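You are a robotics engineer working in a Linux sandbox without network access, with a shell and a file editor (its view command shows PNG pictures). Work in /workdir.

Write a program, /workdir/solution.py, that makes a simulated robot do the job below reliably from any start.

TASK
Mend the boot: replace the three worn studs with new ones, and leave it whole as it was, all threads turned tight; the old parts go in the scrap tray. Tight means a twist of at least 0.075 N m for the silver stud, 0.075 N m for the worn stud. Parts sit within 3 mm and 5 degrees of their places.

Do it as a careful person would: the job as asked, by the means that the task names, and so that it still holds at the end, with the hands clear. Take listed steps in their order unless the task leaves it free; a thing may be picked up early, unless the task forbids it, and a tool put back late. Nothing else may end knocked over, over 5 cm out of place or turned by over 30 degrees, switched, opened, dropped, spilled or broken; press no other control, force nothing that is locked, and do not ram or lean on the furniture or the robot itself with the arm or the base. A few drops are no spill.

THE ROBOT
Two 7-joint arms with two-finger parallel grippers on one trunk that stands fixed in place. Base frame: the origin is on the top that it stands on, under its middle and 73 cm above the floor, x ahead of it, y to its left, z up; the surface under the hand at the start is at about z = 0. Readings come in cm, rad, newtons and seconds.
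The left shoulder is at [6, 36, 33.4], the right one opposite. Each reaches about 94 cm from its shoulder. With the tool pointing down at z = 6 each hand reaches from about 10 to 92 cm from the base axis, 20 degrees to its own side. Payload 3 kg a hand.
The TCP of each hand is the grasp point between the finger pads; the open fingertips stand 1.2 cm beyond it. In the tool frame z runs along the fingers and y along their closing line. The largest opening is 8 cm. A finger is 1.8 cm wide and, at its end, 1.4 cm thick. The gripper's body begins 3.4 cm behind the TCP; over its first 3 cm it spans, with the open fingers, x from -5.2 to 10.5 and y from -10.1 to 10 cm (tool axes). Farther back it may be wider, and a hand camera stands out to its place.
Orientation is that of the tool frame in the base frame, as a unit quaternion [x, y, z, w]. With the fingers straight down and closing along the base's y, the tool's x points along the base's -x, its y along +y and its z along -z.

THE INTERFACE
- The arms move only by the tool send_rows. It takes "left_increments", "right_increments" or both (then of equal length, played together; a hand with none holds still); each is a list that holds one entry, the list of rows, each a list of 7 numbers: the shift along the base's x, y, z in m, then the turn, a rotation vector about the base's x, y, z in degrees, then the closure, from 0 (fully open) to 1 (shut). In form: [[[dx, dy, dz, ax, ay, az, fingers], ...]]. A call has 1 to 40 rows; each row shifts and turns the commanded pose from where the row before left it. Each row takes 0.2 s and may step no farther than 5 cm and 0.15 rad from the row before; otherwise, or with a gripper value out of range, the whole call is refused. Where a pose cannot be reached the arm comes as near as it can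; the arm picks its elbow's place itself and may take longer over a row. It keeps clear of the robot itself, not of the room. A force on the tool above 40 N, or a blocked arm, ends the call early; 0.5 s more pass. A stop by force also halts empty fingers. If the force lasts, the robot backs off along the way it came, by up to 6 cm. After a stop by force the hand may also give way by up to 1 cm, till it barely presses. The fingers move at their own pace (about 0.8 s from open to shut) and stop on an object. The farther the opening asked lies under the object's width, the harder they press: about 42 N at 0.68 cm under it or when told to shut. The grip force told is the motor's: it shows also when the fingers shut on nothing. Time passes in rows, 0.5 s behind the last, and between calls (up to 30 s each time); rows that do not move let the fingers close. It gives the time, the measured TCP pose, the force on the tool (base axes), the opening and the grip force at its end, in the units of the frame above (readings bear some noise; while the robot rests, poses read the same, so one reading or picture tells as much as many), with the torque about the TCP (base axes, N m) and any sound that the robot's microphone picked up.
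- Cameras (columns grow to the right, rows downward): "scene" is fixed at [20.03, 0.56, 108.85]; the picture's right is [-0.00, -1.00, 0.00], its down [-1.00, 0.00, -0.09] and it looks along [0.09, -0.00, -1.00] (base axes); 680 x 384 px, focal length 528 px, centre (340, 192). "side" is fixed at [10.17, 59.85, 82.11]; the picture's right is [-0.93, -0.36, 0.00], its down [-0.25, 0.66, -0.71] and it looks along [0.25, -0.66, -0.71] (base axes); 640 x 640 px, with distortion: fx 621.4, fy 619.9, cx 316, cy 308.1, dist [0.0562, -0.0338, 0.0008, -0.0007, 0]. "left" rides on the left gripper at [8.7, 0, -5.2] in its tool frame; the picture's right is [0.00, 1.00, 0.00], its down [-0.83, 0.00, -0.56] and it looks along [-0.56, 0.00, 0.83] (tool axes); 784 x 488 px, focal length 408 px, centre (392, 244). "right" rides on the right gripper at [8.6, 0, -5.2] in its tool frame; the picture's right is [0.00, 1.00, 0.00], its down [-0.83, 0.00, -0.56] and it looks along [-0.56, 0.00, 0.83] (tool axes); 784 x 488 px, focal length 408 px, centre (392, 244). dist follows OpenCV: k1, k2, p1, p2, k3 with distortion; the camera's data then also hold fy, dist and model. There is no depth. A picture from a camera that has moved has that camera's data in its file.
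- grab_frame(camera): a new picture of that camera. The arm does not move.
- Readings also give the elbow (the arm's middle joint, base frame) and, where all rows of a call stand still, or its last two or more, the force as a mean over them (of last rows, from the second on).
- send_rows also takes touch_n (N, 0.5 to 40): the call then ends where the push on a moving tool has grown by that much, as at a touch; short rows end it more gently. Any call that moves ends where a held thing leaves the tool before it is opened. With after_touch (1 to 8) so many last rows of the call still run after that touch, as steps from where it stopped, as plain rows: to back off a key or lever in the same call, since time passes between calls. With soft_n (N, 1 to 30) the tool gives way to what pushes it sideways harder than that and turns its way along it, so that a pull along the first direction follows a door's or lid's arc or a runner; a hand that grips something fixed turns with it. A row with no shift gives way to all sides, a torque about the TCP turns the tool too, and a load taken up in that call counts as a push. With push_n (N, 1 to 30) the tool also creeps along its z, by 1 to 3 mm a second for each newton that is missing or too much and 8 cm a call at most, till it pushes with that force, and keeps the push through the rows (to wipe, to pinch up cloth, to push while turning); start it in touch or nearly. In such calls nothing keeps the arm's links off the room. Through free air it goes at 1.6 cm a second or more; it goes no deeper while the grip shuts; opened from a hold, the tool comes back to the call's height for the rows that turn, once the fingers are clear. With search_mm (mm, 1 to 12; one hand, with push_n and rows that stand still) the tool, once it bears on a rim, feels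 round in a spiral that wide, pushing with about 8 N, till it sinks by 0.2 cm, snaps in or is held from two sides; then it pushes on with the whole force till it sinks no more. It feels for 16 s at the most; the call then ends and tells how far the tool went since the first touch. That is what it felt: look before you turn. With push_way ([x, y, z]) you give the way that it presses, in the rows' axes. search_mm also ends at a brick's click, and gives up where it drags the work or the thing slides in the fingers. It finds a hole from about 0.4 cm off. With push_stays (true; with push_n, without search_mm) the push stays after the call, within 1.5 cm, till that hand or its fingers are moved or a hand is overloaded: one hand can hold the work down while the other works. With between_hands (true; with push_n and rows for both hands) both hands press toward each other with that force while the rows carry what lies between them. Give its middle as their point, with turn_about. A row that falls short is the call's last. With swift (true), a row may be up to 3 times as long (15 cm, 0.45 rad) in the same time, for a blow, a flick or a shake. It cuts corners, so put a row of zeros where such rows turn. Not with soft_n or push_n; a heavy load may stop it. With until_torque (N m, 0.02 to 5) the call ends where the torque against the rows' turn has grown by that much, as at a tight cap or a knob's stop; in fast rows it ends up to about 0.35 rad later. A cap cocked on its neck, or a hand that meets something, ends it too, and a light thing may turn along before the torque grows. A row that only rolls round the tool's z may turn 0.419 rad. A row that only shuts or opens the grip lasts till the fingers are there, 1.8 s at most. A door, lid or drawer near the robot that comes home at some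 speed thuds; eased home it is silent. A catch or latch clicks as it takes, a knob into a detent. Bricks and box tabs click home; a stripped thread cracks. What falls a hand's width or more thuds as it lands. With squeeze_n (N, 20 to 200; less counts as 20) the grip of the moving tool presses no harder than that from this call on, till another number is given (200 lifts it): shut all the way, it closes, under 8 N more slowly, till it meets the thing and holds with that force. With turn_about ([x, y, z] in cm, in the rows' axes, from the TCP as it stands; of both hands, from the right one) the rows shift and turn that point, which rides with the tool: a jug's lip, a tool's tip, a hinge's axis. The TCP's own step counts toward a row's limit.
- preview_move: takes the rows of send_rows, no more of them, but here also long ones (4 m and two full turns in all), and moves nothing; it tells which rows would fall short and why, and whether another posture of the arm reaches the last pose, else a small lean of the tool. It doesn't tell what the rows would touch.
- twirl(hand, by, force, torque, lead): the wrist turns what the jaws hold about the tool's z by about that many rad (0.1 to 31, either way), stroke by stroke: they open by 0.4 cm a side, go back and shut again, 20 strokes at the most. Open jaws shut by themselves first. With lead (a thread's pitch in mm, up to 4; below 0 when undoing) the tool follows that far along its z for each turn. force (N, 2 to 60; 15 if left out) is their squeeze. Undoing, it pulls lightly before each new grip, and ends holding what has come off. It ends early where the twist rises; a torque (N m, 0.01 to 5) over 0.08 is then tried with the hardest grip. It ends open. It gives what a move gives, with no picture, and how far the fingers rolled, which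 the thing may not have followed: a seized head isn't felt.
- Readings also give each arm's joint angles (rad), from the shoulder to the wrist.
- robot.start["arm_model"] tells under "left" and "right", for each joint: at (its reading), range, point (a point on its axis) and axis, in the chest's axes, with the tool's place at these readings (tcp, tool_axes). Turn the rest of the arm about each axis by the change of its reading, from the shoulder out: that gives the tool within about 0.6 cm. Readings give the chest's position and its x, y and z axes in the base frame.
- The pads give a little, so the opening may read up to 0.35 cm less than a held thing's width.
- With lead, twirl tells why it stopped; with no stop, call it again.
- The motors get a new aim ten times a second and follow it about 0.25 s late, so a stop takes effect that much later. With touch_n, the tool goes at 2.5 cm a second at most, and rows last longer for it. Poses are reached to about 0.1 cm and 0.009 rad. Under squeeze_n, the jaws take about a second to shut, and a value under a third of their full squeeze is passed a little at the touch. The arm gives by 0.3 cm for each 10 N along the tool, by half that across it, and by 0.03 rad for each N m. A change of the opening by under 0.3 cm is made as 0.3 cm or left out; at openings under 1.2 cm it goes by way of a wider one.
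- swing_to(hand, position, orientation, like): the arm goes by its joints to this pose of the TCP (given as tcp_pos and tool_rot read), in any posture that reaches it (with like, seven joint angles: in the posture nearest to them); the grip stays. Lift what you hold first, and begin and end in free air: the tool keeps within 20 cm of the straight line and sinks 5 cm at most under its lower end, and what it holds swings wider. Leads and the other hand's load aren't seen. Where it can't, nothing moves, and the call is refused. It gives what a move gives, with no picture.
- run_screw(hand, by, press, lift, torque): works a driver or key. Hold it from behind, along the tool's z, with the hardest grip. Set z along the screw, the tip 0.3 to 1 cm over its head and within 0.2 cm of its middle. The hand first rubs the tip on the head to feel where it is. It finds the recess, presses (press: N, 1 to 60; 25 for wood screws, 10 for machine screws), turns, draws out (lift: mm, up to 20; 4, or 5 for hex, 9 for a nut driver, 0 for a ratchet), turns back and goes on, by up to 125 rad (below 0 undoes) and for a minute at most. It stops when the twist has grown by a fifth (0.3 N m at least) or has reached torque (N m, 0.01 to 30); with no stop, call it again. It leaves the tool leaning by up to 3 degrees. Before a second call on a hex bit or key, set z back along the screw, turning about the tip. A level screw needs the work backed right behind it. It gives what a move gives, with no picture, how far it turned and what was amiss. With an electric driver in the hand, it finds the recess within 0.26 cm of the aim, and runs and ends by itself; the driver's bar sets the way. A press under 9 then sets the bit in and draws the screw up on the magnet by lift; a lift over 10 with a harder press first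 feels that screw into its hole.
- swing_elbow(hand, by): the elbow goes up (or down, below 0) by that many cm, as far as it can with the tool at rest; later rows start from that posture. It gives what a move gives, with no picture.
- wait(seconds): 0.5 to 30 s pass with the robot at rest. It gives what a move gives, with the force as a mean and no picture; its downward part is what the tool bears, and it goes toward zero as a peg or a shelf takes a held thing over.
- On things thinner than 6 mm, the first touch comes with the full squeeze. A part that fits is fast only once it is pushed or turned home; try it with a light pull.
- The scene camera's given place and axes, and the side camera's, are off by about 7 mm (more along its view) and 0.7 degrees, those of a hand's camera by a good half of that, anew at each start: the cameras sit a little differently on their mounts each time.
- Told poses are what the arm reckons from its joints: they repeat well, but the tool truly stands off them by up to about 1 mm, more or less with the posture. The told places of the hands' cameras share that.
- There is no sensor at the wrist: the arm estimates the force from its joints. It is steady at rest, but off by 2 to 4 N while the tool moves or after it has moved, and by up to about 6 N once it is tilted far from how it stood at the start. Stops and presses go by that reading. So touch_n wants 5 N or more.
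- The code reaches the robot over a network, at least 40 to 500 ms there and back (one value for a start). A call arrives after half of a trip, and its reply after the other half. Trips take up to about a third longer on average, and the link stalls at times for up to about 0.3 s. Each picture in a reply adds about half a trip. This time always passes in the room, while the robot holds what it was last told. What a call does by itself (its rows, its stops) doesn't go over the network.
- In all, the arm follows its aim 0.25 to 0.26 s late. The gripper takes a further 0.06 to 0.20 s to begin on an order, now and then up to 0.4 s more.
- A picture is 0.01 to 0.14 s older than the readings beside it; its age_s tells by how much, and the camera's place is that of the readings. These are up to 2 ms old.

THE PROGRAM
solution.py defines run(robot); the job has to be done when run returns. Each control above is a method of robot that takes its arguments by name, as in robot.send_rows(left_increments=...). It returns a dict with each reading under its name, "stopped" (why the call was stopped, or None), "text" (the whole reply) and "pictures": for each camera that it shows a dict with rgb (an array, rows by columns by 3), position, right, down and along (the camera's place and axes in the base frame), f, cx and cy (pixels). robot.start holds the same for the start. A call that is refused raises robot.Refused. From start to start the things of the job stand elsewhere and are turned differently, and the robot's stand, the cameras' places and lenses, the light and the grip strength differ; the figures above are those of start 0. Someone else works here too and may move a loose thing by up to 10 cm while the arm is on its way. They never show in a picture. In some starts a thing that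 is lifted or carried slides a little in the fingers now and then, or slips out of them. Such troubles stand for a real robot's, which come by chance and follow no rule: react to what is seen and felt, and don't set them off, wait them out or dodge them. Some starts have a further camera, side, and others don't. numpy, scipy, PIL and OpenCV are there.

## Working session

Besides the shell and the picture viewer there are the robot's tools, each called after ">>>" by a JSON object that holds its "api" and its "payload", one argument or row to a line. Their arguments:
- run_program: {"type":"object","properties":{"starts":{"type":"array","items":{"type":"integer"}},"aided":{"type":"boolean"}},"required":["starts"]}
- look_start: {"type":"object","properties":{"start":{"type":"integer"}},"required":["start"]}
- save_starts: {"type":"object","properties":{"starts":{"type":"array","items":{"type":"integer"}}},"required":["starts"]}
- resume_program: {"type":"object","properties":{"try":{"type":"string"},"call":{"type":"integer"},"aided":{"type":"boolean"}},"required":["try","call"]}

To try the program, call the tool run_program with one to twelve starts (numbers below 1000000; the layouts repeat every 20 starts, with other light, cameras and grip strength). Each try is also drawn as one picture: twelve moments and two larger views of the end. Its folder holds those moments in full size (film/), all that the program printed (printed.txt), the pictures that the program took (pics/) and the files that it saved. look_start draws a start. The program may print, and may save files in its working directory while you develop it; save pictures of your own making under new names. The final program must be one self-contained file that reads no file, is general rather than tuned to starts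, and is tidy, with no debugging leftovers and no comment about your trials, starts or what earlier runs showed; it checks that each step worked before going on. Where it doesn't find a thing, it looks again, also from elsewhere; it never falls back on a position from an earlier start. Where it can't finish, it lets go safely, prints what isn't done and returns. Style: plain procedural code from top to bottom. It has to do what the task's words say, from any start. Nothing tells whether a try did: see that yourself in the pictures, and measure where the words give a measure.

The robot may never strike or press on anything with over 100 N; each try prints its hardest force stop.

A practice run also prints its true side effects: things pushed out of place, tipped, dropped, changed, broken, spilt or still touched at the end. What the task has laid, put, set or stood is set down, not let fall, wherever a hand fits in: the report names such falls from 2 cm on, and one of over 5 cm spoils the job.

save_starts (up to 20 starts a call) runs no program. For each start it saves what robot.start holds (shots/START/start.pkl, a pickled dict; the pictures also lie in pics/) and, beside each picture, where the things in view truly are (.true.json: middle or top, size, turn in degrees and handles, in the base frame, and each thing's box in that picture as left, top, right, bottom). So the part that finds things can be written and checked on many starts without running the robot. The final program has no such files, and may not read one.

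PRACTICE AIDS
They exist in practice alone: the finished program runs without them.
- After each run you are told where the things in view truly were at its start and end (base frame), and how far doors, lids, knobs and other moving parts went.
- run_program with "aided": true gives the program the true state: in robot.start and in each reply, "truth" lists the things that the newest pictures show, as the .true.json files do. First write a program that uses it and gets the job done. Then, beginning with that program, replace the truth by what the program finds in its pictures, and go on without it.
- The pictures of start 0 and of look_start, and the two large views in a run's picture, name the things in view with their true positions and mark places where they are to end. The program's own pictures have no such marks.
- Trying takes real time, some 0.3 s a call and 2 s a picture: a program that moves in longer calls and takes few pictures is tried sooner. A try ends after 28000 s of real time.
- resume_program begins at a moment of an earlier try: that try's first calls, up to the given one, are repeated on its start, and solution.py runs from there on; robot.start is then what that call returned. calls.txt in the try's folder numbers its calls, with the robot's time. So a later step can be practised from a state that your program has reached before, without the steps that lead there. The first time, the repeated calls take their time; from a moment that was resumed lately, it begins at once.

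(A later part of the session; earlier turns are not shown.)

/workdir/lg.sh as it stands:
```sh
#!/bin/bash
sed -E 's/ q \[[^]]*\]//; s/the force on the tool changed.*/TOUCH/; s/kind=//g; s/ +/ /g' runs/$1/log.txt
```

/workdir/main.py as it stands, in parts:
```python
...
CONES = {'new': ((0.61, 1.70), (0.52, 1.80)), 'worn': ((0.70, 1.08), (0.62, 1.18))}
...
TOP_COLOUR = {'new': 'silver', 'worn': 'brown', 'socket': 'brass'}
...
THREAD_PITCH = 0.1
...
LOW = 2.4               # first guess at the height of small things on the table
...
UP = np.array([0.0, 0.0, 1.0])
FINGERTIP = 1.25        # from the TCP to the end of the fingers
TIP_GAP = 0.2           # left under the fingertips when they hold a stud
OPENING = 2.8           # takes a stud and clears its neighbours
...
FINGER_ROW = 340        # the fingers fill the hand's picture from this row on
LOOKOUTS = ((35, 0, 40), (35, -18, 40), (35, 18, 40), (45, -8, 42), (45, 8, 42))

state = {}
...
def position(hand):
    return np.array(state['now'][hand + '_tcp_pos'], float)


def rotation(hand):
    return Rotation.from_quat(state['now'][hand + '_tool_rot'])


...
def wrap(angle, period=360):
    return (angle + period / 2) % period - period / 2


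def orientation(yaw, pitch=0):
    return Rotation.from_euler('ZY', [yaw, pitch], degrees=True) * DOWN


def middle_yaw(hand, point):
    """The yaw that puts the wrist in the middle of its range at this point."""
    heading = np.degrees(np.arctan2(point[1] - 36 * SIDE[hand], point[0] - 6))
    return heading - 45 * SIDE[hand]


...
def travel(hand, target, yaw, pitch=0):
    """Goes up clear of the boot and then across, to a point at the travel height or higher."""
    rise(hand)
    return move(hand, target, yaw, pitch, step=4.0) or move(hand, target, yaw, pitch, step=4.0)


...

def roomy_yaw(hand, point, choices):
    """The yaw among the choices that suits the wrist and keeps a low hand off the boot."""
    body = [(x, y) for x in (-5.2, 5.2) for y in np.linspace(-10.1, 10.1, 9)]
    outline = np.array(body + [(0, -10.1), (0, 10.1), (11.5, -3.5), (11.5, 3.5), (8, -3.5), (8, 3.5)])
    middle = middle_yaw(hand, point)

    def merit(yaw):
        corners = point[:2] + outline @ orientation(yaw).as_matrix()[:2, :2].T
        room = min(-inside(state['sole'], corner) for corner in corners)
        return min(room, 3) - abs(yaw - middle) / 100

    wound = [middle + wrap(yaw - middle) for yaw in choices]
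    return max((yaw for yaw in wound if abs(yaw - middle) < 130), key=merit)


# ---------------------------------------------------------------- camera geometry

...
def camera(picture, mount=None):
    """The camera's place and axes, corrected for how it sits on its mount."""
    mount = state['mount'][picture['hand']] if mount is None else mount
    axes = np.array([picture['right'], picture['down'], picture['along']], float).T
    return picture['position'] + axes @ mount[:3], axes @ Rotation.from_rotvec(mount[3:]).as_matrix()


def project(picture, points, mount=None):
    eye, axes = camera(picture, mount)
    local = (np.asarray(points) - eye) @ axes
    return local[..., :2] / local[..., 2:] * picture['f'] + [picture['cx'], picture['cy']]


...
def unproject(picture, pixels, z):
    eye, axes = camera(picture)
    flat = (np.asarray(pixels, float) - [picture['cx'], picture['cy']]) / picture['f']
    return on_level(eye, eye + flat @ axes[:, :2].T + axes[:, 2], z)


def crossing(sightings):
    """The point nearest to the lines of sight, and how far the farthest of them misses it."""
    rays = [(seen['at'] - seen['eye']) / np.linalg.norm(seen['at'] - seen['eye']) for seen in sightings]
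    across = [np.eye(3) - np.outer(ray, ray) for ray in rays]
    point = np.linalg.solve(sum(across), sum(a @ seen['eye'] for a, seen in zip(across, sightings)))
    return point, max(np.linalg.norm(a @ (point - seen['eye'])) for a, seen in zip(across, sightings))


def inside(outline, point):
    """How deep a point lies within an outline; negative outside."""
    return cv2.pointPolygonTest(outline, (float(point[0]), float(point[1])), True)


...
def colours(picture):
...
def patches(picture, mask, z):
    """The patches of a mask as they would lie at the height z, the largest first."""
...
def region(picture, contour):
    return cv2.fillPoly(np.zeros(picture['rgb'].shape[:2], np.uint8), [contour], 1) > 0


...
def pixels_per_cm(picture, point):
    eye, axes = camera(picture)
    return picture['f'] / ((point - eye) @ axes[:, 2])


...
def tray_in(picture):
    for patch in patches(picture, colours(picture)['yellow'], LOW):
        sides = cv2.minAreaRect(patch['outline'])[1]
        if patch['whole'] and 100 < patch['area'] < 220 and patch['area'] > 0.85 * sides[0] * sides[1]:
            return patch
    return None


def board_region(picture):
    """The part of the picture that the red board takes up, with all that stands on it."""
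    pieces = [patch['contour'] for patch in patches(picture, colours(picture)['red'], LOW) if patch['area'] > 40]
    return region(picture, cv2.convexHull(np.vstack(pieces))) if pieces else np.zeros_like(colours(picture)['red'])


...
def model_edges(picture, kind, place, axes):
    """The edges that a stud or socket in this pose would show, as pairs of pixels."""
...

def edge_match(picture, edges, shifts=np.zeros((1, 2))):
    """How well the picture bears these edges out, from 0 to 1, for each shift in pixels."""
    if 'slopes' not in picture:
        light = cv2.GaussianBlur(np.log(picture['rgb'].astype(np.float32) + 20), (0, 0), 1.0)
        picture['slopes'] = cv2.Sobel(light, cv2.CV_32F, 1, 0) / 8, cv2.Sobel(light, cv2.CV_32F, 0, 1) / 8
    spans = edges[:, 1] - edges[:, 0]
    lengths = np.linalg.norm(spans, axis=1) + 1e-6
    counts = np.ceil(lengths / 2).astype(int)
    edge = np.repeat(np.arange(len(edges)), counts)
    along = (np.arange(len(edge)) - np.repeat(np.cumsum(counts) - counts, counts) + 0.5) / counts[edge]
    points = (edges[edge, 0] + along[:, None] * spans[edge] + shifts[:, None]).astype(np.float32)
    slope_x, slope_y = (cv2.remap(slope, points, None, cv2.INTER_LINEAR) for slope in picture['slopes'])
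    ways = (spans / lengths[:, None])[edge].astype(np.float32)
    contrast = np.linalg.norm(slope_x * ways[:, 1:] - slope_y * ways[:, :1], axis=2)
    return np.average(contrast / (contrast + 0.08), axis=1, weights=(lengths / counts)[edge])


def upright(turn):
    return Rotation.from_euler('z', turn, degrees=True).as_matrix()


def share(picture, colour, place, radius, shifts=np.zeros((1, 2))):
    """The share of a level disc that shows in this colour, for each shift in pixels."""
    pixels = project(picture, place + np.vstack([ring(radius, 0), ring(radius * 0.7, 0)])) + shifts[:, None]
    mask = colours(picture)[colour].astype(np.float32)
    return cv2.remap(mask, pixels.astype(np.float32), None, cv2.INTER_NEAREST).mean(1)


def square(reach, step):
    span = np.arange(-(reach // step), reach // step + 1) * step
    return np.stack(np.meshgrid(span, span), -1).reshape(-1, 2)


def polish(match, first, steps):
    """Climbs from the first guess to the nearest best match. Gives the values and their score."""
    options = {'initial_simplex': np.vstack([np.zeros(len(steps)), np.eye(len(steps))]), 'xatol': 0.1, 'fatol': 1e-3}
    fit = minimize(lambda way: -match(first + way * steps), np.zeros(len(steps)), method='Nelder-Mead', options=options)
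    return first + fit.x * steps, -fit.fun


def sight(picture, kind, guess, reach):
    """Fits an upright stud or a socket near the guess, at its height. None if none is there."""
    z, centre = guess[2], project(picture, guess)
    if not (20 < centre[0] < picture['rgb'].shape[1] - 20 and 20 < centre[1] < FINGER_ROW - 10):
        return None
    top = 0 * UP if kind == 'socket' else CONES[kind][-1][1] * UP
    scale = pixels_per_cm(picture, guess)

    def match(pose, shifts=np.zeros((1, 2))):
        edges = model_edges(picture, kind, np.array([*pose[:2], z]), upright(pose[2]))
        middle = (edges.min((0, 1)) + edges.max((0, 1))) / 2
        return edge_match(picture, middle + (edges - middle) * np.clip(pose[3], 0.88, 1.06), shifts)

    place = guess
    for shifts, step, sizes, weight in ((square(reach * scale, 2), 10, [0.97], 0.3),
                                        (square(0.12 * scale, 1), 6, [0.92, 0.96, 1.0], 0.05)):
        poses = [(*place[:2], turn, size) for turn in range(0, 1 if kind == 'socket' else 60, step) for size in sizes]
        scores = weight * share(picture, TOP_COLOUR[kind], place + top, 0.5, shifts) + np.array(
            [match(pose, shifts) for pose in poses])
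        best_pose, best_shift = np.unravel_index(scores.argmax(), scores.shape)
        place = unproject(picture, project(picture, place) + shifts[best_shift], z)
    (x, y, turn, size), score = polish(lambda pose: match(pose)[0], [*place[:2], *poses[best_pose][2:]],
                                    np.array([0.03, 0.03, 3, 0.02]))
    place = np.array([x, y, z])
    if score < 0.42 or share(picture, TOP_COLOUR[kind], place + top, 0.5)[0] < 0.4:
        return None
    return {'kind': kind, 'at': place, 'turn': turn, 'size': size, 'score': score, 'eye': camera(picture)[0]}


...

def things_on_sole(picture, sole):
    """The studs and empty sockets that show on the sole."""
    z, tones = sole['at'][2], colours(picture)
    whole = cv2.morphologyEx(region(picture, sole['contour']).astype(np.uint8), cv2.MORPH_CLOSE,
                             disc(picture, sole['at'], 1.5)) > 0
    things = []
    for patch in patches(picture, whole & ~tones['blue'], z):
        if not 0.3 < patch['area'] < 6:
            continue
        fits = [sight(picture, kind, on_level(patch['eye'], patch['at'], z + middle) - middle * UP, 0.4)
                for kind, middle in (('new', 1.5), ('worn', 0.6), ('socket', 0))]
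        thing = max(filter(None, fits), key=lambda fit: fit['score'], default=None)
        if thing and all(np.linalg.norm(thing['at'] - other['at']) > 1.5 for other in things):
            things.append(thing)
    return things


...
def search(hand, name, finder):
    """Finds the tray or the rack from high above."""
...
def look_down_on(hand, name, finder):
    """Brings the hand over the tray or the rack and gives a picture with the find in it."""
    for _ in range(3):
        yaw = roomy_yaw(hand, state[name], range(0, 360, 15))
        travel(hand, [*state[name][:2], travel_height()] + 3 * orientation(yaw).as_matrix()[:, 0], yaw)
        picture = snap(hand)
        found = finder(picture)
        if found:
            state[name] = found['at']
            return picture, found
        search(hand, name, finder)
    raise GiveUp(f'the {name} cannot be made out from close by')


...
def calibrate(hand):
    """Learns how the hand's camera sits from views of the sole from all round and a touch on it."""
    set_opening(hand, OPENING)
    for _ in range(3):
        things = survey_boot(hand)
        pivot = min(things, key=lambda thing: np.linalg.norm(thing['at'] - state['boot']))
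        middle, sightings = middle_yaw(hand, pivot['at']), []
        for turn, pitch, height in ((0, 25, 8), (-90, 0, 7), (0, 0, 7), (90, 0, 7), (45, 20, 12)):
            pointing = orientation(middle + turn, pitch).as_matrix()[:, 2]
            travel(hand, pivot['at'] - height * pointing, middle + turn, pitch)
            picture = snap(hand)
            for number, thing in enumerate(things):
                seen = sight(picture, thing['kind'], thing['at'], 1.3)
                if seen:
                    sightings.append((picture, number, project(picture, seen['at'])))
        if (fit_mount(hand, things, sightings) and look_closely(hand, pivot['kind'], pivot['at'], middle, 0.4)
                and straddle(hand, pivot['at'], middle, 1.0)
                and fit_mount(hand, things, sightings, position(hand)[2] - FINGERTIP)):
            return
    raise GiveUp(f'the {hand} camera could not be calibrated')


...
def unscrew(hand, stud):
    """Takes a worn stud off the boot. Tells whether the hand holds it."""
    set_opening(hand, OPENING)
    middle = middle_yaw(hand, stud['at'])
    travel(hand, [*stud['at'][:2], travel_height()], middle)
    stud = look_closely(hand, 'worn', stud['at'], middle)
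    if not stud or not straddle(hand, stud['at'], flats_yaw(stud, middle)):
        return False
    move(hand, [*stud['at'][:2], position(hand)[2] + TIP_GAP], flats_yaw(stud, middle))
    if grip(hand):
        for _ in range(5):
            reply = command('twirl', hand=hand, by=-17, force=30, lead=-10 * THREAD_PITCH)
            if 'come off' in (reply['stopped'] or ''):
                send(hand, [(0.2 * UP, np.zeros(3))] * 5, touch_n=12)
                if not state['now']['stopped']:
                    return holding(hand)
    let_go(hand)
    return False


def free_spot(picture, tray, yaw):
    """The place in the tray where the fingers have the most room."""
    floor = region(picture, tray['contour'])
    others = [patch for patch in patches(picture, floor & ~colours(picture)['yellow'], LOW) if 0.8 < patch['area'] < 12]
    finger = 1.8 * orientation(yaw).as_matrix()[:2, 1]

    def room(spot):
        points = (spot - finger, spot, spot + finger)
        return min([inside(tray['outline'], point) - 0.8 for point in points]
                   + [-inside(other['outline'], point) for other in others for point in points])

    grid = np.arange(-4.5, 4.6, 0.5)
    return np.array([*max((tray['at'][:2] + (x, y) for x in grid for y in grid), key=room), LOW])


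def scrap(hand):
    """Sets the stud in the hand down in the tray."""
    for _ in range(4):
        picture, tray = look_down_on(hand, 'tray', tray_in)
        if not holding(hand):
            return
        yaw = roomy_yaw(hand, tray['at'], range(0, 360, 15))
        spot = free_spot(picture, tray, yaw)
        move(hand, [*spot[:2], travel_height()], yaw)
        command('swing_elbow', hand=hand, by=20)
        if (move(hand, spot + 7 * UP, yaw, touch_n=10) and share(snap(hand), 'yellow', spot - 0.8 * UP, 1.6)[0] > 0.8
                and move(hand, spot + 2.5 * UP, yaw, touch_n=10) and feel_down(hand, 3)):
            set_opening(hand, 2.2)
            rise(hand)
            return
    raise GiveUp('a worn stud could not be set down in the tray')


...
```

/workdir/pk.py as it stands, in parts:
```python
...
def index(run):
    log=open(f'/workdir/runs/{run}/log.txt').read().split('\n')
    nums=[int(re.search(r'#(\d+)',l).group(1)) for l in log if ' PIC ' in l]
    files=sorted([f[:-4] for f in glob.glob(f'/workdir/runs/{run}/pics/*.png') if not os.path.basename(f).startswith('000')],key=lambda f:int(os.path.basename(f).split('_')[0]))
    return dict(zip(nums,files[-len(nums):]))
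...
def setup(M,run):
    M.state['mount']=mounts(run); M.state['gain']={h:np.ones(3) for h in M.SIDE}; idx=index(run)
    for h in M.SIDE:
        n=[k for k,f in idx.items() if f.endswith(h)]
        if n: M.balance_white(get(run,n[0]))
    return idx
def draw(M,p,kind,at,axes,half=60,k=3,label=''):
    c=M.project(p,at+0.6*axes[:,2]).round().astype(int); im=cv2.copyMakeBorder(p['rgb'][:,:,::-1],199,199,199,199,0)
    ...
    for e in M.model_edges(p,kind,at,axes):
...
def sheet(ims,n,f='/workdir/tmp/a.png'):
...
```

```bash
cd /workdir && ./lg.sh 011_start0 | awk '{n=substr($2,2)+0; if (n>=50 && n<=84) print}' | cut -c1-170
```

```text
 804.8 #50 PIC left
 804.8 #50 = sight_held [left] -> {at=[-0.11 0.02 1.45] tilt=3.40 score=0.63}
 804.8 #50 RESULT held {at=[-0.11 0.02 1.45] tilt=3.40 score=0.63}
 807.8 #51 . send_ l 9 [36.95, 9.14, 20.64] F [-0.6, -1.6, -0.7] w 1.44 
 804.8 #51 TRUTH [('silver', [36.9, 9.2, 19.9], 15, 4.0)]
 809.1 #52 . send_ l 1 [[touch_n 10]] [37.1, 9.15, 19.16] F [0.1, -1.0, -0.5] w 1.44 
 807.8 #52 TRUTH [('silver', [37.0, 9.2, 18.4], 15, 5.0)]
 811.3 #53 . send_ l 11 [[touch_n 6]] [37.12, 9.1, 18.73] F [-0.8, -0.6, -0.7] w 1.44 stopped in row 8 (left hand): TOUCH
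 809.1 #53 TRUTH [('silver', [37.0, 9.2, 18.0], 15, 5.0)]
 812.1 #54 . send_ l 1 [[push_n 5] [push_way [0 0 -1]] [turn_about [-0.40 0.19 -1.95]]] [37.01, 9.07, 18.62] F [-0.9, -0.7, 1.2] w 1.44 
 813.4 #55 . send_ l 3 [37.03, 9.09, 18.77] F [-1.3, -0.8, -2.3] w 1.44 
 815.6 #56 . send_ l 8 [[touch_n 5]] [37.04, 9.09, 19.08] F [-0.5, -0.7, -2.4] w 1.44 
 813.4 #56 TRUTH [('silver', [37.0, 9.1, 18.3], 15, -1.0)]
 815.6 #57 PIC left
 815.6 #57 RESULT 15 0 6 False [([37.0, 9.1, 18.3], 15)]
 817.6 #58 . send_ l 11 [[touch_n 6]] [37.06, 9.09, 18.74] F [-1.2, -0.3, -0.7] w 1.44 stopped in row 6 (left hand): TOUCH
 815.6 #58 TRUTH [('silver', [37.0, 9.1, 18.0], 15, -1.0)]
 818.6 #59 . send_ l 2 [[push_n 5] [push_way [0 0 -1]] [turn_about [-0.39 0.23 -1.95]]] [37.04, 9.01, 18.62] F [-0.8, -0.3, 4.6] w 1.44 
 819.9 #60 . send_ l 3 [37.04, 8.99, 18.62] F [-1.1, -0.6, 2.5] w 1.44 
 822.1 #61 . send_ l 8 [[touch_n 5]] [37.02, 9.02, 18.9] F [-0.6, -1.0, -1.1] w 1.44 
 819.9 #61 TRUTH [('silver', [37.0, 9.1, 18.2], 15, -13.0)]
 822.1 #62 PIC left
 822.1 #62 RESULT 15 0 18 False [([37.0, 9.1, 18.2], 15)]
 824.0 #63 . send_ l 11 [[touch_n 6]] [37.02, 9.01, 18.74] F [-0.4, -1.2, 0.2] w 1.44 stopped in row 5 (left hand): TOUCH
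 822.1 #63 TRUTH [('silver', [37.0, 9.1, 18.0], 15, -13.0)]
 825.2 #64 . send_ l 3 [[push_n 5] [push_way [0 0 -1]] [turn_about [-0.33 0.30 -1.95]]] [36.94, 8.87, 18.73] F [-0.1, 0.3, 3.4] w 1.44 
 826.5 #65 . send_ l 3 [36.87, 8.89, 18.62] F [0.0, -0.5, -1.0] w 1.44 
 828.7 #66 . send_ l 8 [[touch_n 5]] [36.85, 8.92, 19.07] F [0.0, -0.5, -1.5] w 1.44 
 826.5 #66 TRUTH [('silver', [36.8, 9.0, 18.3], 16, -31.0)]
 828.7 #67 PIC left
 828.7 #67 RESULT 15 0 36 False [([36.8, 9.0, 18.3], 16)]
 830.7 #68 . send_ l 11 [[touch_n 6]] [36.91, 8.88, 18.74] F [-1.1, -1.3, -1.0] w 1.44 stopped in row 6 (left hand): TOUCH
 828.7 #68 TRUTH [('silver', [36.9, 8.9, 18.0], 16, -31.0)]
 832.1 #69 . send_ l 4 [[push_n 5] [push_way [0 0 -1]] [turn_about [-0.21 0.40 -1.95]]] [36.74, 8.85, 18.63] F [-0.7, -3.1, 4.8] w 1.44 
 830.7 #69 TRUTH [('silver', [36.7, 8.9, 17.9], 15, -55.0)]
 833.4 #70 . send_ l 3 [36.73, 8.88, 18.63] F [-0.9, -2.3, -0.5] w 1.44 
 835.6 #71 . send_ l 8 [[touch_n 5]] [36.71, 8.9, 19.01] F [-1.4, -2.2, -1.6] w 1.44 
 833.4 #71 TRUTH [('silver', [36.7, 9.0, 18.3], 15, -55.0)]
 835.6 #72 PIC left
 835.6 #72 RESULT 15 0 60 False [([36.7, 9.0, 18.3], 15)]
 837.3 #73 . send_ l 11 [[touch_n 6]] [36.66, 8.93, 18.69] F [-1.2, -3.5, -3.5] w 1.44 stopped in row 4 (left hand): TOUCH
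 835.6 #73 TRUTH [('silver', [36.6, 9.3, 17.9], 0, -58.0)]
 838.1 #74 . send_ l 1 [36.64, 8.84, 20.78] F [-1.1, -1.0, -1.3] w 1.44 
 837.3 #74 TRUTH [('silver', [36.6, 9.2, 19.9], 0, -58.0)]
 838.1 #75 PIC left
 838.1 #75 = sight_held [left] -> {at=[0.06 0.07 1.45] tilt=-18.40 score=0.57}
 838.1 #75 RESULT held {at=[0.06 0.07 1.45] tilt=-18.40 score=0.57}
 841.0 #76 . send_ l 9 [36.96, 9.26, 20.63] F [-1.1, -1.6, -0.1] w 1.44 
 838.1 #76 TRUTH [('silver', [36.7, 9.4, 19.8], 5, 2.0)]
 842.3 #77 . send_ l 1 [[touch_n 10]] [36.9, 9.19, 19.25] F [-1.7, -0.6, -0.3] w 1.44 
 841.0 #77 TRUTH [('silver', [36.7, 9.3, 18.4], 5, 2.0)]
 844.2 #78 . send_ l 11 [[touch_n 6]] [36.89, 9.18, 18.72] F [-1.4, -1.7, -0.5] w 1.44 stopped in row 7 (left hand): TOUCH
 842.3 #78 TRUTH [('silver', [36.6, 9.3, 17.9], 0, 3.0)]
 845.0 #79 . send_ l 1 [[push_n 5] [push_way [0 0 -1]] [turn_about [-0.24 0.12 -1.98]]] [36.88, 9.16, 18.71] F [-2.3, 1.4, 5.2] w 1.44 
 846.3 #80 . send_ l 3 [36.88, 9.15, 18.72] F [-0.2, -0.3, -0.6] w 1.44 
 848.0 #81 . send_ l 8 [[touch_n 5]] [36.88, 9.15, 18.72] F [-0.4, 0.1, -0.4] w 1.44 stopped in row 6 (left hand): TOUCH
 848.0 #82 PIC left
 848.0 #82 RESULT 10 0 6 True [([36.6, 9.3, 17.9], 0)]
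 849.5 #83 . send_ l 3 [36.88, 9.15, 18.72] F [-1.4, 0.4, 2.8] w 1.44 
 852.4 #84 . send_ l 11 [[turn_about [-0.23 0.14 -1.98]]] [36.9, 9.46, 18.75] F [1.1, -1.0, 1.5] w 1.44 
```

```bash
cd /workdir && cat tmp/slide.py; python3 tmp/slide.py 009 | cut -c1-250 | head -60; cat tmp/t3.py tmp/t4.py
```

```text
import re,sys,numpy as np,glob,ast
for f in sorted(glob.glob(f'/workdir/runs/{sys.argv[1]}_start*/log.txt')):
    o=[];prev=None
    for l in open(f):
        m=re.search(r'#(\d+)\s+\. (\w+) (\w) .*?\[([-\d.]+, [-\d.]+, [-\d.]+)\] F .* w ([\d.]+)',l)
        if m: tcp=np.array(m.group(4).split(','),float); w=float(m.group(5)); n=m.group(1)
        if m and w>2: prev=None
        if 'TRUTH' in l and 1<w<2:
            for t in ast.literal_eval(l[l.index('[('):]):
                d=np.array(t[1])-tcp
                if t[0][:4] in('worn','silv') and np.linalg.norm(d)<2.5:
                    cur=np.array([np.hypot(*d[:2]),d[2],t[2]/20])
                    if prev is None or np.abs(cur-prev).max()>0.17: o.append(f"{'|' if prev is None else '>>'}#{n}{t[0][0]}({cur[0]:.1f},{cur[1]:.1f},{t[2]})"); prev=cur
    print(f.split('/')[-2][4:],' '.join(o))
start0 |#44w(0.1,-1.1,1) |#76w(0.1,-1.0,0) |#103w(0.1,-1.2,0) |#158s(0.1,-0.8,1) |#223s(0.1,-0.8,2) |#289s(0.1,-0.9,0)
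start1 |#39w(0.0,-1.1,1) |#69w(0.0,-0.9,1) |#100w(0.1,-1.0,1) |#154s(0.0,-0.8,0) |#217s(0.0,-0.8,0) |#278s(0.0,-0.8,2)
start10 |#38w(0.1,-1.1,1) |#74w(0.0,-1.1,1) |#103w(0.0,-1.1,0) |#157s(0.1,-0.9,1) |#224s(0.1,-0.9,0) |#287s(0.2,-0.9,0)
start11 |#40w(0.1,-1.1,0) |#70w(0.1,-1.1,1) |#97w(0.1,-1.1,1) |#155s(0.1,-0.8,0) |#220s(0.0,-0.8,0) |#285s(0.1,-0.8,1)
start2 |#42w(0.1,-1.2,1) |#74w(0.1,-1.1,0) |#103w(0.1,-1.1,1) |#151s(0.1,-0.8,1)
start3 |#44w(0.1,-1.1,0) >>#47w(0.1,-1.4,0) |#74w(0.1,-1.0,0) |#104w(0.1,-1.1,1)
start4 |#39w(0.1,-1.3,0) |#71w(0.1,-1.0,1) |#106w(0.0,-1.2,1) |#163s(0.1,-0.8,0) |#222s(0.1,-0.7,2) |#286s(0.1,-0.7,2)
start5 |#39w(0.0,-1.0,1) |#68w(0.0,-1.0,0) |#99w(0.0,-1.1,1) |#154s(0.0,-0.9,2) |#219s(0.0,-1.0,0) |#284s(0.0,-0.9,4) >>#291s(0.1,-1.1,7)
start6 |#44w(0.1,-1.2,1) |#73w(0.1,-1.1,0) |#105w(0.1,-1.2,1) >>#107w(0.1,-1.4,1) >>#110w(0.1,-1.6,0)
start7 |#38w(0.0,-1.1,1) |#67w(0.0,-1.1,1) |#98w(0.1,-1.2,1) |#148s(0.2,-0.8,3) |#212s(0.1,-0.8,0) |#277s(0.2,-0.9,0)
start8 |#39w(0.0,-1.0,1) |#69w(0.1,-1.1,0) |#99w(0.0,-1.2,1)
start9 |#41w(0.0,-1.1,0) |#72w(0.1,-1.1,1) |#105w(0.1,-1.2,1)
import sys; sys.path.insert(0,'/workdir')
import main as M, numpy as np, cv2, pk,re,collections
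np.set_printoptions(suppress=True,precision=2,linewidth=220)
for s in range(12):
    run=f'009_start{s}'; idx=pk.setup(M,run); out=[]
    for n in idx:
        p=pk.get(run,n)
        if p['position'][2]<42: continue
        so=M.sole_in(p,16.7)
        if not so or not 130<so['area']<320: out.append('-'); continue
        th=M.things_on_sole(p,so); c=collections.Counter(t['kind'][0] for t in th)
        out.append(f"{c['n']}{c['w']}{c['s']}"+('' if len(th)==6 else f'!#{n}')+f"({min(t['score'] for t in th):.2f})")
    print(s,' '.join(out))
import sys; sys.path.insert(0,'/workdir')
import main as M, numpy as np, cv2, pk,re,collections
np.set_printoptions(suppress=True,precision=2,linewidth=220)
res=[]
for s in range(12):
    run=f'009_start{s}'; idx=pk.setup(M,run); k=0
    for l in open(f'runs/{run}/log.txt'):
        m=re.search(r'#(\d+)\s+= look_closely \[(\w+) (\w+) \[([^]]*)\]',l)
        if not m: continue
        n=int(m.group(1)); 
        if n not in idx: continue
        if s==6:
            k+=1
            if k>5: break
        p=pk.get(run,n); g=np.array(m.group(4).split(),float)
        r=M.sight(p,m.group(3),g,1.0)
        res.append((r['score'] if r else 0,run,n,m.group(3),g,r,pk.draw(M,p,m.group(3),r['at'] if r else g,M.upright(r['turn'] if r else 0),half=50,label=f"{s}:{n} {r and round(r['score'],2)} {r and round(r['turn']%60)} {r and round(r['size'],2)}")))
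res.sort(key=lambda r:r[0])
print(len(res),np.percentile([r[0] for r in res],[0,5,25,50,100]))
print('rack turns',np.round([M.wrap(r[5]['turn'],60) for r in res if r[5] and r[4][2]<5]))
print('rack errs',np.round([[M.wrap(r[5]['at'][0]-27,6),M.wrap(r[5]['at'][1]+24,5)] for r in res if r[5] and r[4][2]<5],2).T)
print('worn turns',np.round([M.wrap(r[5]['turn'],60) for r in res if r[5] and r[3]=='worn']))
pk.sheet([r[6] for r in res[:10]]+[r[6] for r in res if r[3]=="worn"][:5],5)
for k in ('worn','new'): print(k,np.percentile([r[5]['size'] for r in res if r[5] and r[3]==k],[0,5,25,50,75,100]))
```

```bash
cd /workdir && for s in 0 1 4 5 7 10 11; do grep -h TRUTH runs/009_start$s/log.txt | grep -oE "\('silver', \[[-0-9., ]*17\.3\], [0-9]+, [-0-9.]+\)" | grep -v -- "-90.0" | sort | uniq | tr '\n' ' '; echo; done; grep -h "twirl" runs/00[2-8]*/printed.txt | cut -c1-220 | head -20; cat start0/pics/000_scene.json | head -30
```

```text
('silver', [31.6, -3.3, 17.3], 0, -180.0) ('silver', [36.6, 9.3, 17.3], 0, -102.0) ('silver', [37.4, -9.1, 17.3], 0, -107.0) 
('silver', [31.6, -8.3, 17.3], 0, 178.0) ('silver', [36.6, 4.3, 17.3], 0, -109.0) ('silver', [37.3, -14.1, 17.3], 0, -120.0) 
('silver', [31.6, -8.3, 17.3], 0, 176.0) ('silver', [36.6, 4.3, 17.3], 0, -109.0) ('silver', [37.3, -14.1, 17.3], 0, -121.0) 
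('silver', [31.6, -8.3, 17.3], 0, 178.0) ('silver', [36.6, 4.3, 17.3], 0, -107.0) 
('silver', [31.6, -8.3, 17.3], 0, -174.0) ('silver', [36.7, 4.3, 17.3], 0, -108.0) ('silver', [37.4, -14.1, 17.3], 0, -116.0) 
('silver', [31.6, 1.7, 17.3], 0, -175.0) ('silver', [36.6, 14.3, 17.3], 0, -38.0) ('silver', [37.4, -4.1, 17.3], 0, -114.0) 
('silver', [31.5, -13.3, 17.3], 0, 174.0) ('silver', [36.6, -0.7, 17.3], 0, -113.0) ('silver', [37.2, -19.1, 17.3], 0, -4.0) 
{"position": [20.03, 0.56, 108.85], "right": [-0.0022, -1.0, 0.0], "down": [-0.9963, 0.0022, -0.0864], "along": [0.0864, -0.0002, -0.9963], "f": 527.5, "cx": 340.0, "cy": 192.0, "age_s": 0.115}
```

View /workdir/start0/pics/000_side.png

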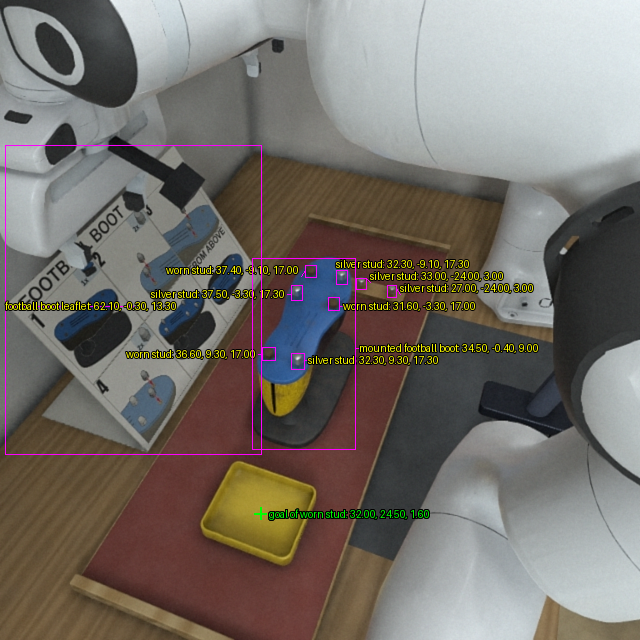

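```bash
cd /workdir && cp main.py tmp/main_v1.py && python3 - <<'EOF'
s=open('main.py').read()
def rep(a,b,n=1):
    global s
    assert s.count(a)==n,(a,s.count(a))
    s=s.replace(a,b)
def between(a,b,new):
    global s
    i=s.index(a); j=s.index(b,i)
    s=s[:i]+new+s[j:]

rep("TIP_GAP = 0.2  ","TIP_GAP = 0.15 ")
rep("def middle_yaw(hand, point):",'''def pointing(yaw, pitch=0):
    return orientation(yaw, pitch).apply(UP)


def middle_yaw(hand, point):''')

between("def roomy_yaw(","# ---------------------------------------------------------------- camera geometry",'''def roomy_pose(hand, point, yaws=range(0, 360, 15), pitches=(0,)):
    """The yaw and pitch among the choices that suit the wrist and keep the hand off the boot."""
    outline = [(x, y) for x in (-5.2, 5.2) for y in np.linspace(-10.1, 10.1, 9)]
    outline += [(0, -10.1), (0, 10.1), (11.5, -3.5), (11.5, 3.5), (8, -3.5), (8, 3.5)]
    body = np.array([(x, y, z) for x, y in outline for z in (-3.4, -8, -13)])
    middle = middle_yaw(hand, point)

    def merit(pose):
        room = min(max(-inside(state['sole'], corner), corner[2] - state['sole_z'] - 2)
                   for corner in point + orientation(*pose).apply(body))
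        return min(room, 3) - abs(pose[0] - middle) / 100 - abs(pose[1]) / 50

    wound = [middle + wrap(yaw - middle) for yaw in yaws]
    return max(((yaw, pitch) for yaw in wound if abs(yaw - middle) < 130 for pitch in pitches), key=merit)


''')

between("def sight(picture","def things_on_sole",'''def sight(picture, kind, guess, reach, pose=upright, turns=(0, 60)):
    """Fits a stud with the axes pose(turn), or a socket, near the guess and at its height. None if none is there."""
    z, scale = guess[2], pixels_per_cm(picture, guess)
    height = 0 if kind == 'socket' else CONES[kind][-1][1]

    def match(values, shifts=NO_SHIFT):
        edges = model_edges(picture, kind, np.array([*values[:2], z]), pose(values[2]))
        middle = (edges.min((0, 1)) + edges.max((0, 1))) / 2
        return edge_match(picture, middle + (edges - middle) * np.clip(values[3], 0.88, 1.06), shifts)

    def tint(values, shifts=NO_SHIFT):
        axis = pose(values[2])[:, 2]
        return share(picture, TOP_COLOUR[kind], [*values[:2], z] + axis * height * (1 + axis[2]) / 2, 0.5, shifts)

    place = guess
    for shifts, step, sizes, weight in ((square(reach * scale, 2), 10, [0.97], 0.3),
                                        (square(0.12 * scale, 1), 6, [0.92, 0.96, 1.0], 0.05)):
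        trials = [(*place[:2], turn, size) for turn in (np.arange(*turns, step) if height else [0]) for size in sizes]
        scores = np.array([match(trial, shifts) + weight * tint(trial, shifts) for trial in trials])
        best_trial, best_shift = np.unravel_index(scores.argmax(), scores.shape)
        place = unproject(picture, project(picture, place) + shifts[best_shift], z)
    values, score = polish(lambda trial: match(trial)[0], [*place[:2], *trials[best_trial][2:]],
                           np.array([0.03, 0.03, 3, 0.02]))
    if score < 0.42 or tint(values)[0] < 0.4:
        return None
    return {'kind': kind, 'at': np.array([*values[:2], z]), 'turn': values[2], 'score': score,
            'eye': camera(picture)[0]}


def sight_held(hand, picture, grasp):
    """Fits the new stud between the fingers. Its turn is the pitch of the hand that would set it upright."""
    tool = rotation(hand)
    roll = 30 if state['now'][hand + '_width'] > 1.6 else 0

    def pose(pitch):
        return (tool * Rotation.from_euler('YZ', [180 - pitch, roll], degrees=True)).as_matrix()

    guess = position(hand) + tool.apply(grasp['at'])
    return sight(picture, 'new', guess, 0.8, pose, (grasp['pitch'] - 20, grasp['pitch'] + 21))


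''')
rep("def edge_match(picture, edges, shifts=np.zeros((1, 2))):","def edge_match(picture, edges, shifts):")
rep("def share(picture, colour, place, radius, shifts=np.zeros((1, 2))):","def share(picture, colour, place, radius, shifts=NO_SHIFT):")
rep("LOOKOUTS = (","NO_SHIFT = np.zeros((1, 2))\nLOOKOUTS = (")
rep("def crossing(sightings):",'''def in_view(picture, point):
    column, row = project(picture, point)
    return 20 < column < picture['rgb'].shape[1] - 20 and 20 < row < FINGER_ROW - 10


def crossing(sightings):''')
rep('''            pointing = orientation(middle + turn, pitch).as_matrix()[:, 2]
            travel(hand, pivot['at'] - height * pointing, middle + turn, pitch)
''','''            travel(hand, pivot['at'] - height * pointing(middle + turn, pitch), middle + turn, pitch)
''')
rep("                seen = sight(picture, thing['kind'], thing['at'], 1.3)","                seen = in_view(picture, thing['at']) and sight(picture, thing['kind'], thing['at'], 1.3)")
rep("        yaw = roomy_yaw(hand, state[name], range(0, 360, 15))","        yaw, _ = roomy_pose(hand, state[name])")
rep("        yaw = roomy_yaw(hand, tray['at'], range(0, 360, 15))","        yaw, _ = roomy_pose(hand, tray['at'])")
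rep("by=-17, force=30, lead=-10 * THREAD_PITCH)","by=-17, force=30, lead=-5 * THREAD_PITCH)")
rep("def board_region(picture):",'''def scrap_in(picture, tray):
    """The patches that worn studs make in the tray."""
    floor, light = region(picture, tray['contour']), picture['rgb'][..., :2].mean(2)
    dull = floor & ~colours(picture)['yellow'] & (light < np.median(light[floor]))
    return [patch for patch in patches(picture, dull, LOW) if 0.8 < patch['area'] < 12]


def board_region(picture):''')
rep('''    floor = region(picture, tray['contour'])
    others = [patch for patch in patches(picture, floor & ~colours(picture)['yellow'], LOW) if 0.8 < patch['area'] < 12]
''','''    others = scrap_in(picture, tray)
''')
open('main.py','w').write(s)
EOF
cat > tmp/t5.py <<'EOF'
# offline: held fits and scrap counts on an earlier run
import sys; sys.path.insert(0,'/workdir')
import main as M, numpy as np, cv2, pk,re,json,ast,glob
from scipy.spatial.transform import Rotation as Rot
np.set_printoptions(suppress=True,precision=2,linewidth=220)
ims=[];out=[]
cam=np.array([[0,1,0],[-0.83,0,-0.56],[-0.56,0,0.83]]); cam/=np.linalg.norm(cam,axis=1)[:,None]
for d in sorted(glob.glob(f'runs/{sys.argv[1]}_start*')):
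    run=d.split('/')[1]; idx=pk.setup(M,run); counts=[]
    for l in open(f'runs/{run}/log.txt'):
        m=re.search(r'#(\d+)\s+\. (\w+) (\w) .*?\[([-\d.]+, [-\d.]+, [-\d.]+)\] F .* w ([\d.]+)',l)
        if m: tcp=np.array(m.group(4).split(','),float); w=float(m.group(5))
        m=re.search(r'#(\d+)\s+= tray_in',l)
        if m and int(m.group(1)) in idx:
            p=pk.get(run,int(m.group(1))); t=M.tray_in(p)
            counts.append(t and [round(x['area'],1) for x in M.scrap_in(p,t)])
        m=re.search(r'#(\d+)\s+= sight_held.*-> (.*)',l)
        if not m: continue
        p=pk.get(run,int(m.group(1)))
        R=Rot.from_matrix(np.array([p['right'],p['down'],p['along']]).T@cam)
        M.state['now']={'left_tcp_pos':tcp,'left_tool_rot':R.as_quat(),'left_width':w}
        r=M.sight_held('left',p,{'at':np.array([0,0,1.45]),'pitch':0})
        loc=R.inv().apply(r['at']-tcp) if r else None
        print(run,m.group(1),loc,r and round(r['turn'],1),r and round(r['score'],2),'old',m.group(2))
        at=r['at'] if r else tcp+R.apply([0,0,1.45])
        ims.append(pk.draw(M,p,'new',at,(R*Rot.from_euler('y',180-(r['turn'] if r else 0),degrees=True)).as_matrix(),half=70,k=2,label=run[4:]))
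    print(run,counts)
pk.sheet(ims[::2][:12],6)
EOF
python3 tmp/t5.py 009
```

```text
009_start0 164 [-0.13  0.07  1.45] -1.0 0.64 old {at=[-0.14  0.07  1.45] tilt=0.74 score=0.64}
009_start0 228 [0.01 0.08 1.45] -1.5 0.57 old {at=[-0.03  0.06  1.45] tilt=0.21 score=0.55}
009_start0 294 [-0.02  0.08  1.45] 3.3 0.58 old {at=[0.09 0.06 1.45] tilt=2.35 score=0.55}
009_start0 [[], [], [2.0], [1.8, 1.8]]
009_start1 159 [ 0.09 -0.01  1.45] -3.8 0.62 old {at=[ 0.   -0.01  1.45] tilt=1.53 score=0.53}
009_start1 222 [ 0.2  -0.05  1.45] -1.9 0.56 old {at=[ 0.08 -0.05  1.45] tilt=0.09 score=0.46}
009_start1 285 [0.06 0.01 1.45] -1.8 0.58 old {at=[ 0.1  -0.01  1.45] tilt=4.59 score=0.52}
009_start1 [[], [], [1.8], [2.0, 1.9]]
009_start10 166 [0.12 0.01 1.45] -5.0 0.57 old {at=[0.05 0.01 1.45] tilt=1.72 score=0.56}
009_start10 228 [ 0.1  -0.01  1.45] -8.2 0.48 old {at=[-0.15 -0.03  1.45] tilt=1.53 score=0.47}
009_start10 292 [0.18 0.03 1.45] -7.1 0.47 old {at=[-0.03  0.01  1.45] tilt=3.07 score=0.45}
009_start10 [[], [], [1.9], [1.8, 1.8]]
009_start11 160 [0.08 0.02 1.45] -3.0 0.61 old {at=[0.02 0.04 1.45] tilt=1.76 score=0.58}
009_start11 226 [0.09 0.03 1.45] -2.3 0.55 old {at=[0.09 0.04 1.45] tilt=2.49 score=0.51}
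009_start11 291 [0.07 0.02 1.45] -2.5 0.58 old {at=[0.07 0.02 1.45] tilt=3.01 score=0.55}
009_start11 [[], [], [1.8], [1.8, 1.8]]
009_start2 155 [ 0.14 -0.03  1.45] -3.2 0.61 old {at=[ 0.15 -0.03  1.45] tilt=4.32 score=0.57}
009_start2 [[], [], [2.1], [2.0, 2.0]]
009_start3 [[], [], [1.8], [1.9, 1.8]]
009_start4 168 [-0.04  0.02  1.45] -1.7 0.62 old {at=[-0.07  0.02  1.45] tilt=-0.42 score=0.63}
009_start4 228 [-0.21  0.05  1.45] -1.1 0.59 old {at=[-0.21  0.06  1.45] tilt=0.53 score=0.57}
009_start4 291 [-0.18  0.03  1.45] -2.8 0.56 old {at=[-0.2   0.03  1.45] tilt=0.73 score=0.54}
009_start4 [[], [], [1.9], [2.0, 1.9]]
009_start5 159 [0.04 0.02 1.45] -1.3 0.61 old {at=[-0.01  0.04  1.45] tilt=0.27 score=0.58}
009_start5 223 [0.17 0.03 1.45] -3.6 0.56 old {at=[0.13 0.01 1.45] tilt=3.09 score=0.51}
009_start5 289 [-0.04  0.1   1.45] -2.3 0.55 old {at=[-0.04  0.04  1.45] tilt=2.95 score=0.52}
009_start5 [[], [], [1.8], [1.9, 1.9]]
009_start6 [[], [], [1.9], [1.8, 1.8]]
009_start7 154 [-0.01 -0.03  1.45] -3.8 0.61 old {at=[-0.09 -0.02  1.45] tilt=1.55 score=0.56}
009_start7 217 [-0.15 -0.04  1.45] 2.1 0.61 old {at=[-0.1  -0.04  1.45] tilt=1.28 score=0.57}
009_start7 283 [ 0.01 -0.05  1.45] 0.2 0.6 old {at=[ 0.06 -0.09  1.45] tilt=3.18 score=0.49}
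009_start7 [[], [], [1.5], [1.8, 1.8]]
009_start8 [[], [], [2.1], [2.1, 2.0]]
009_start9 [[], [], [1.8], [2.1, 1.9]]
```

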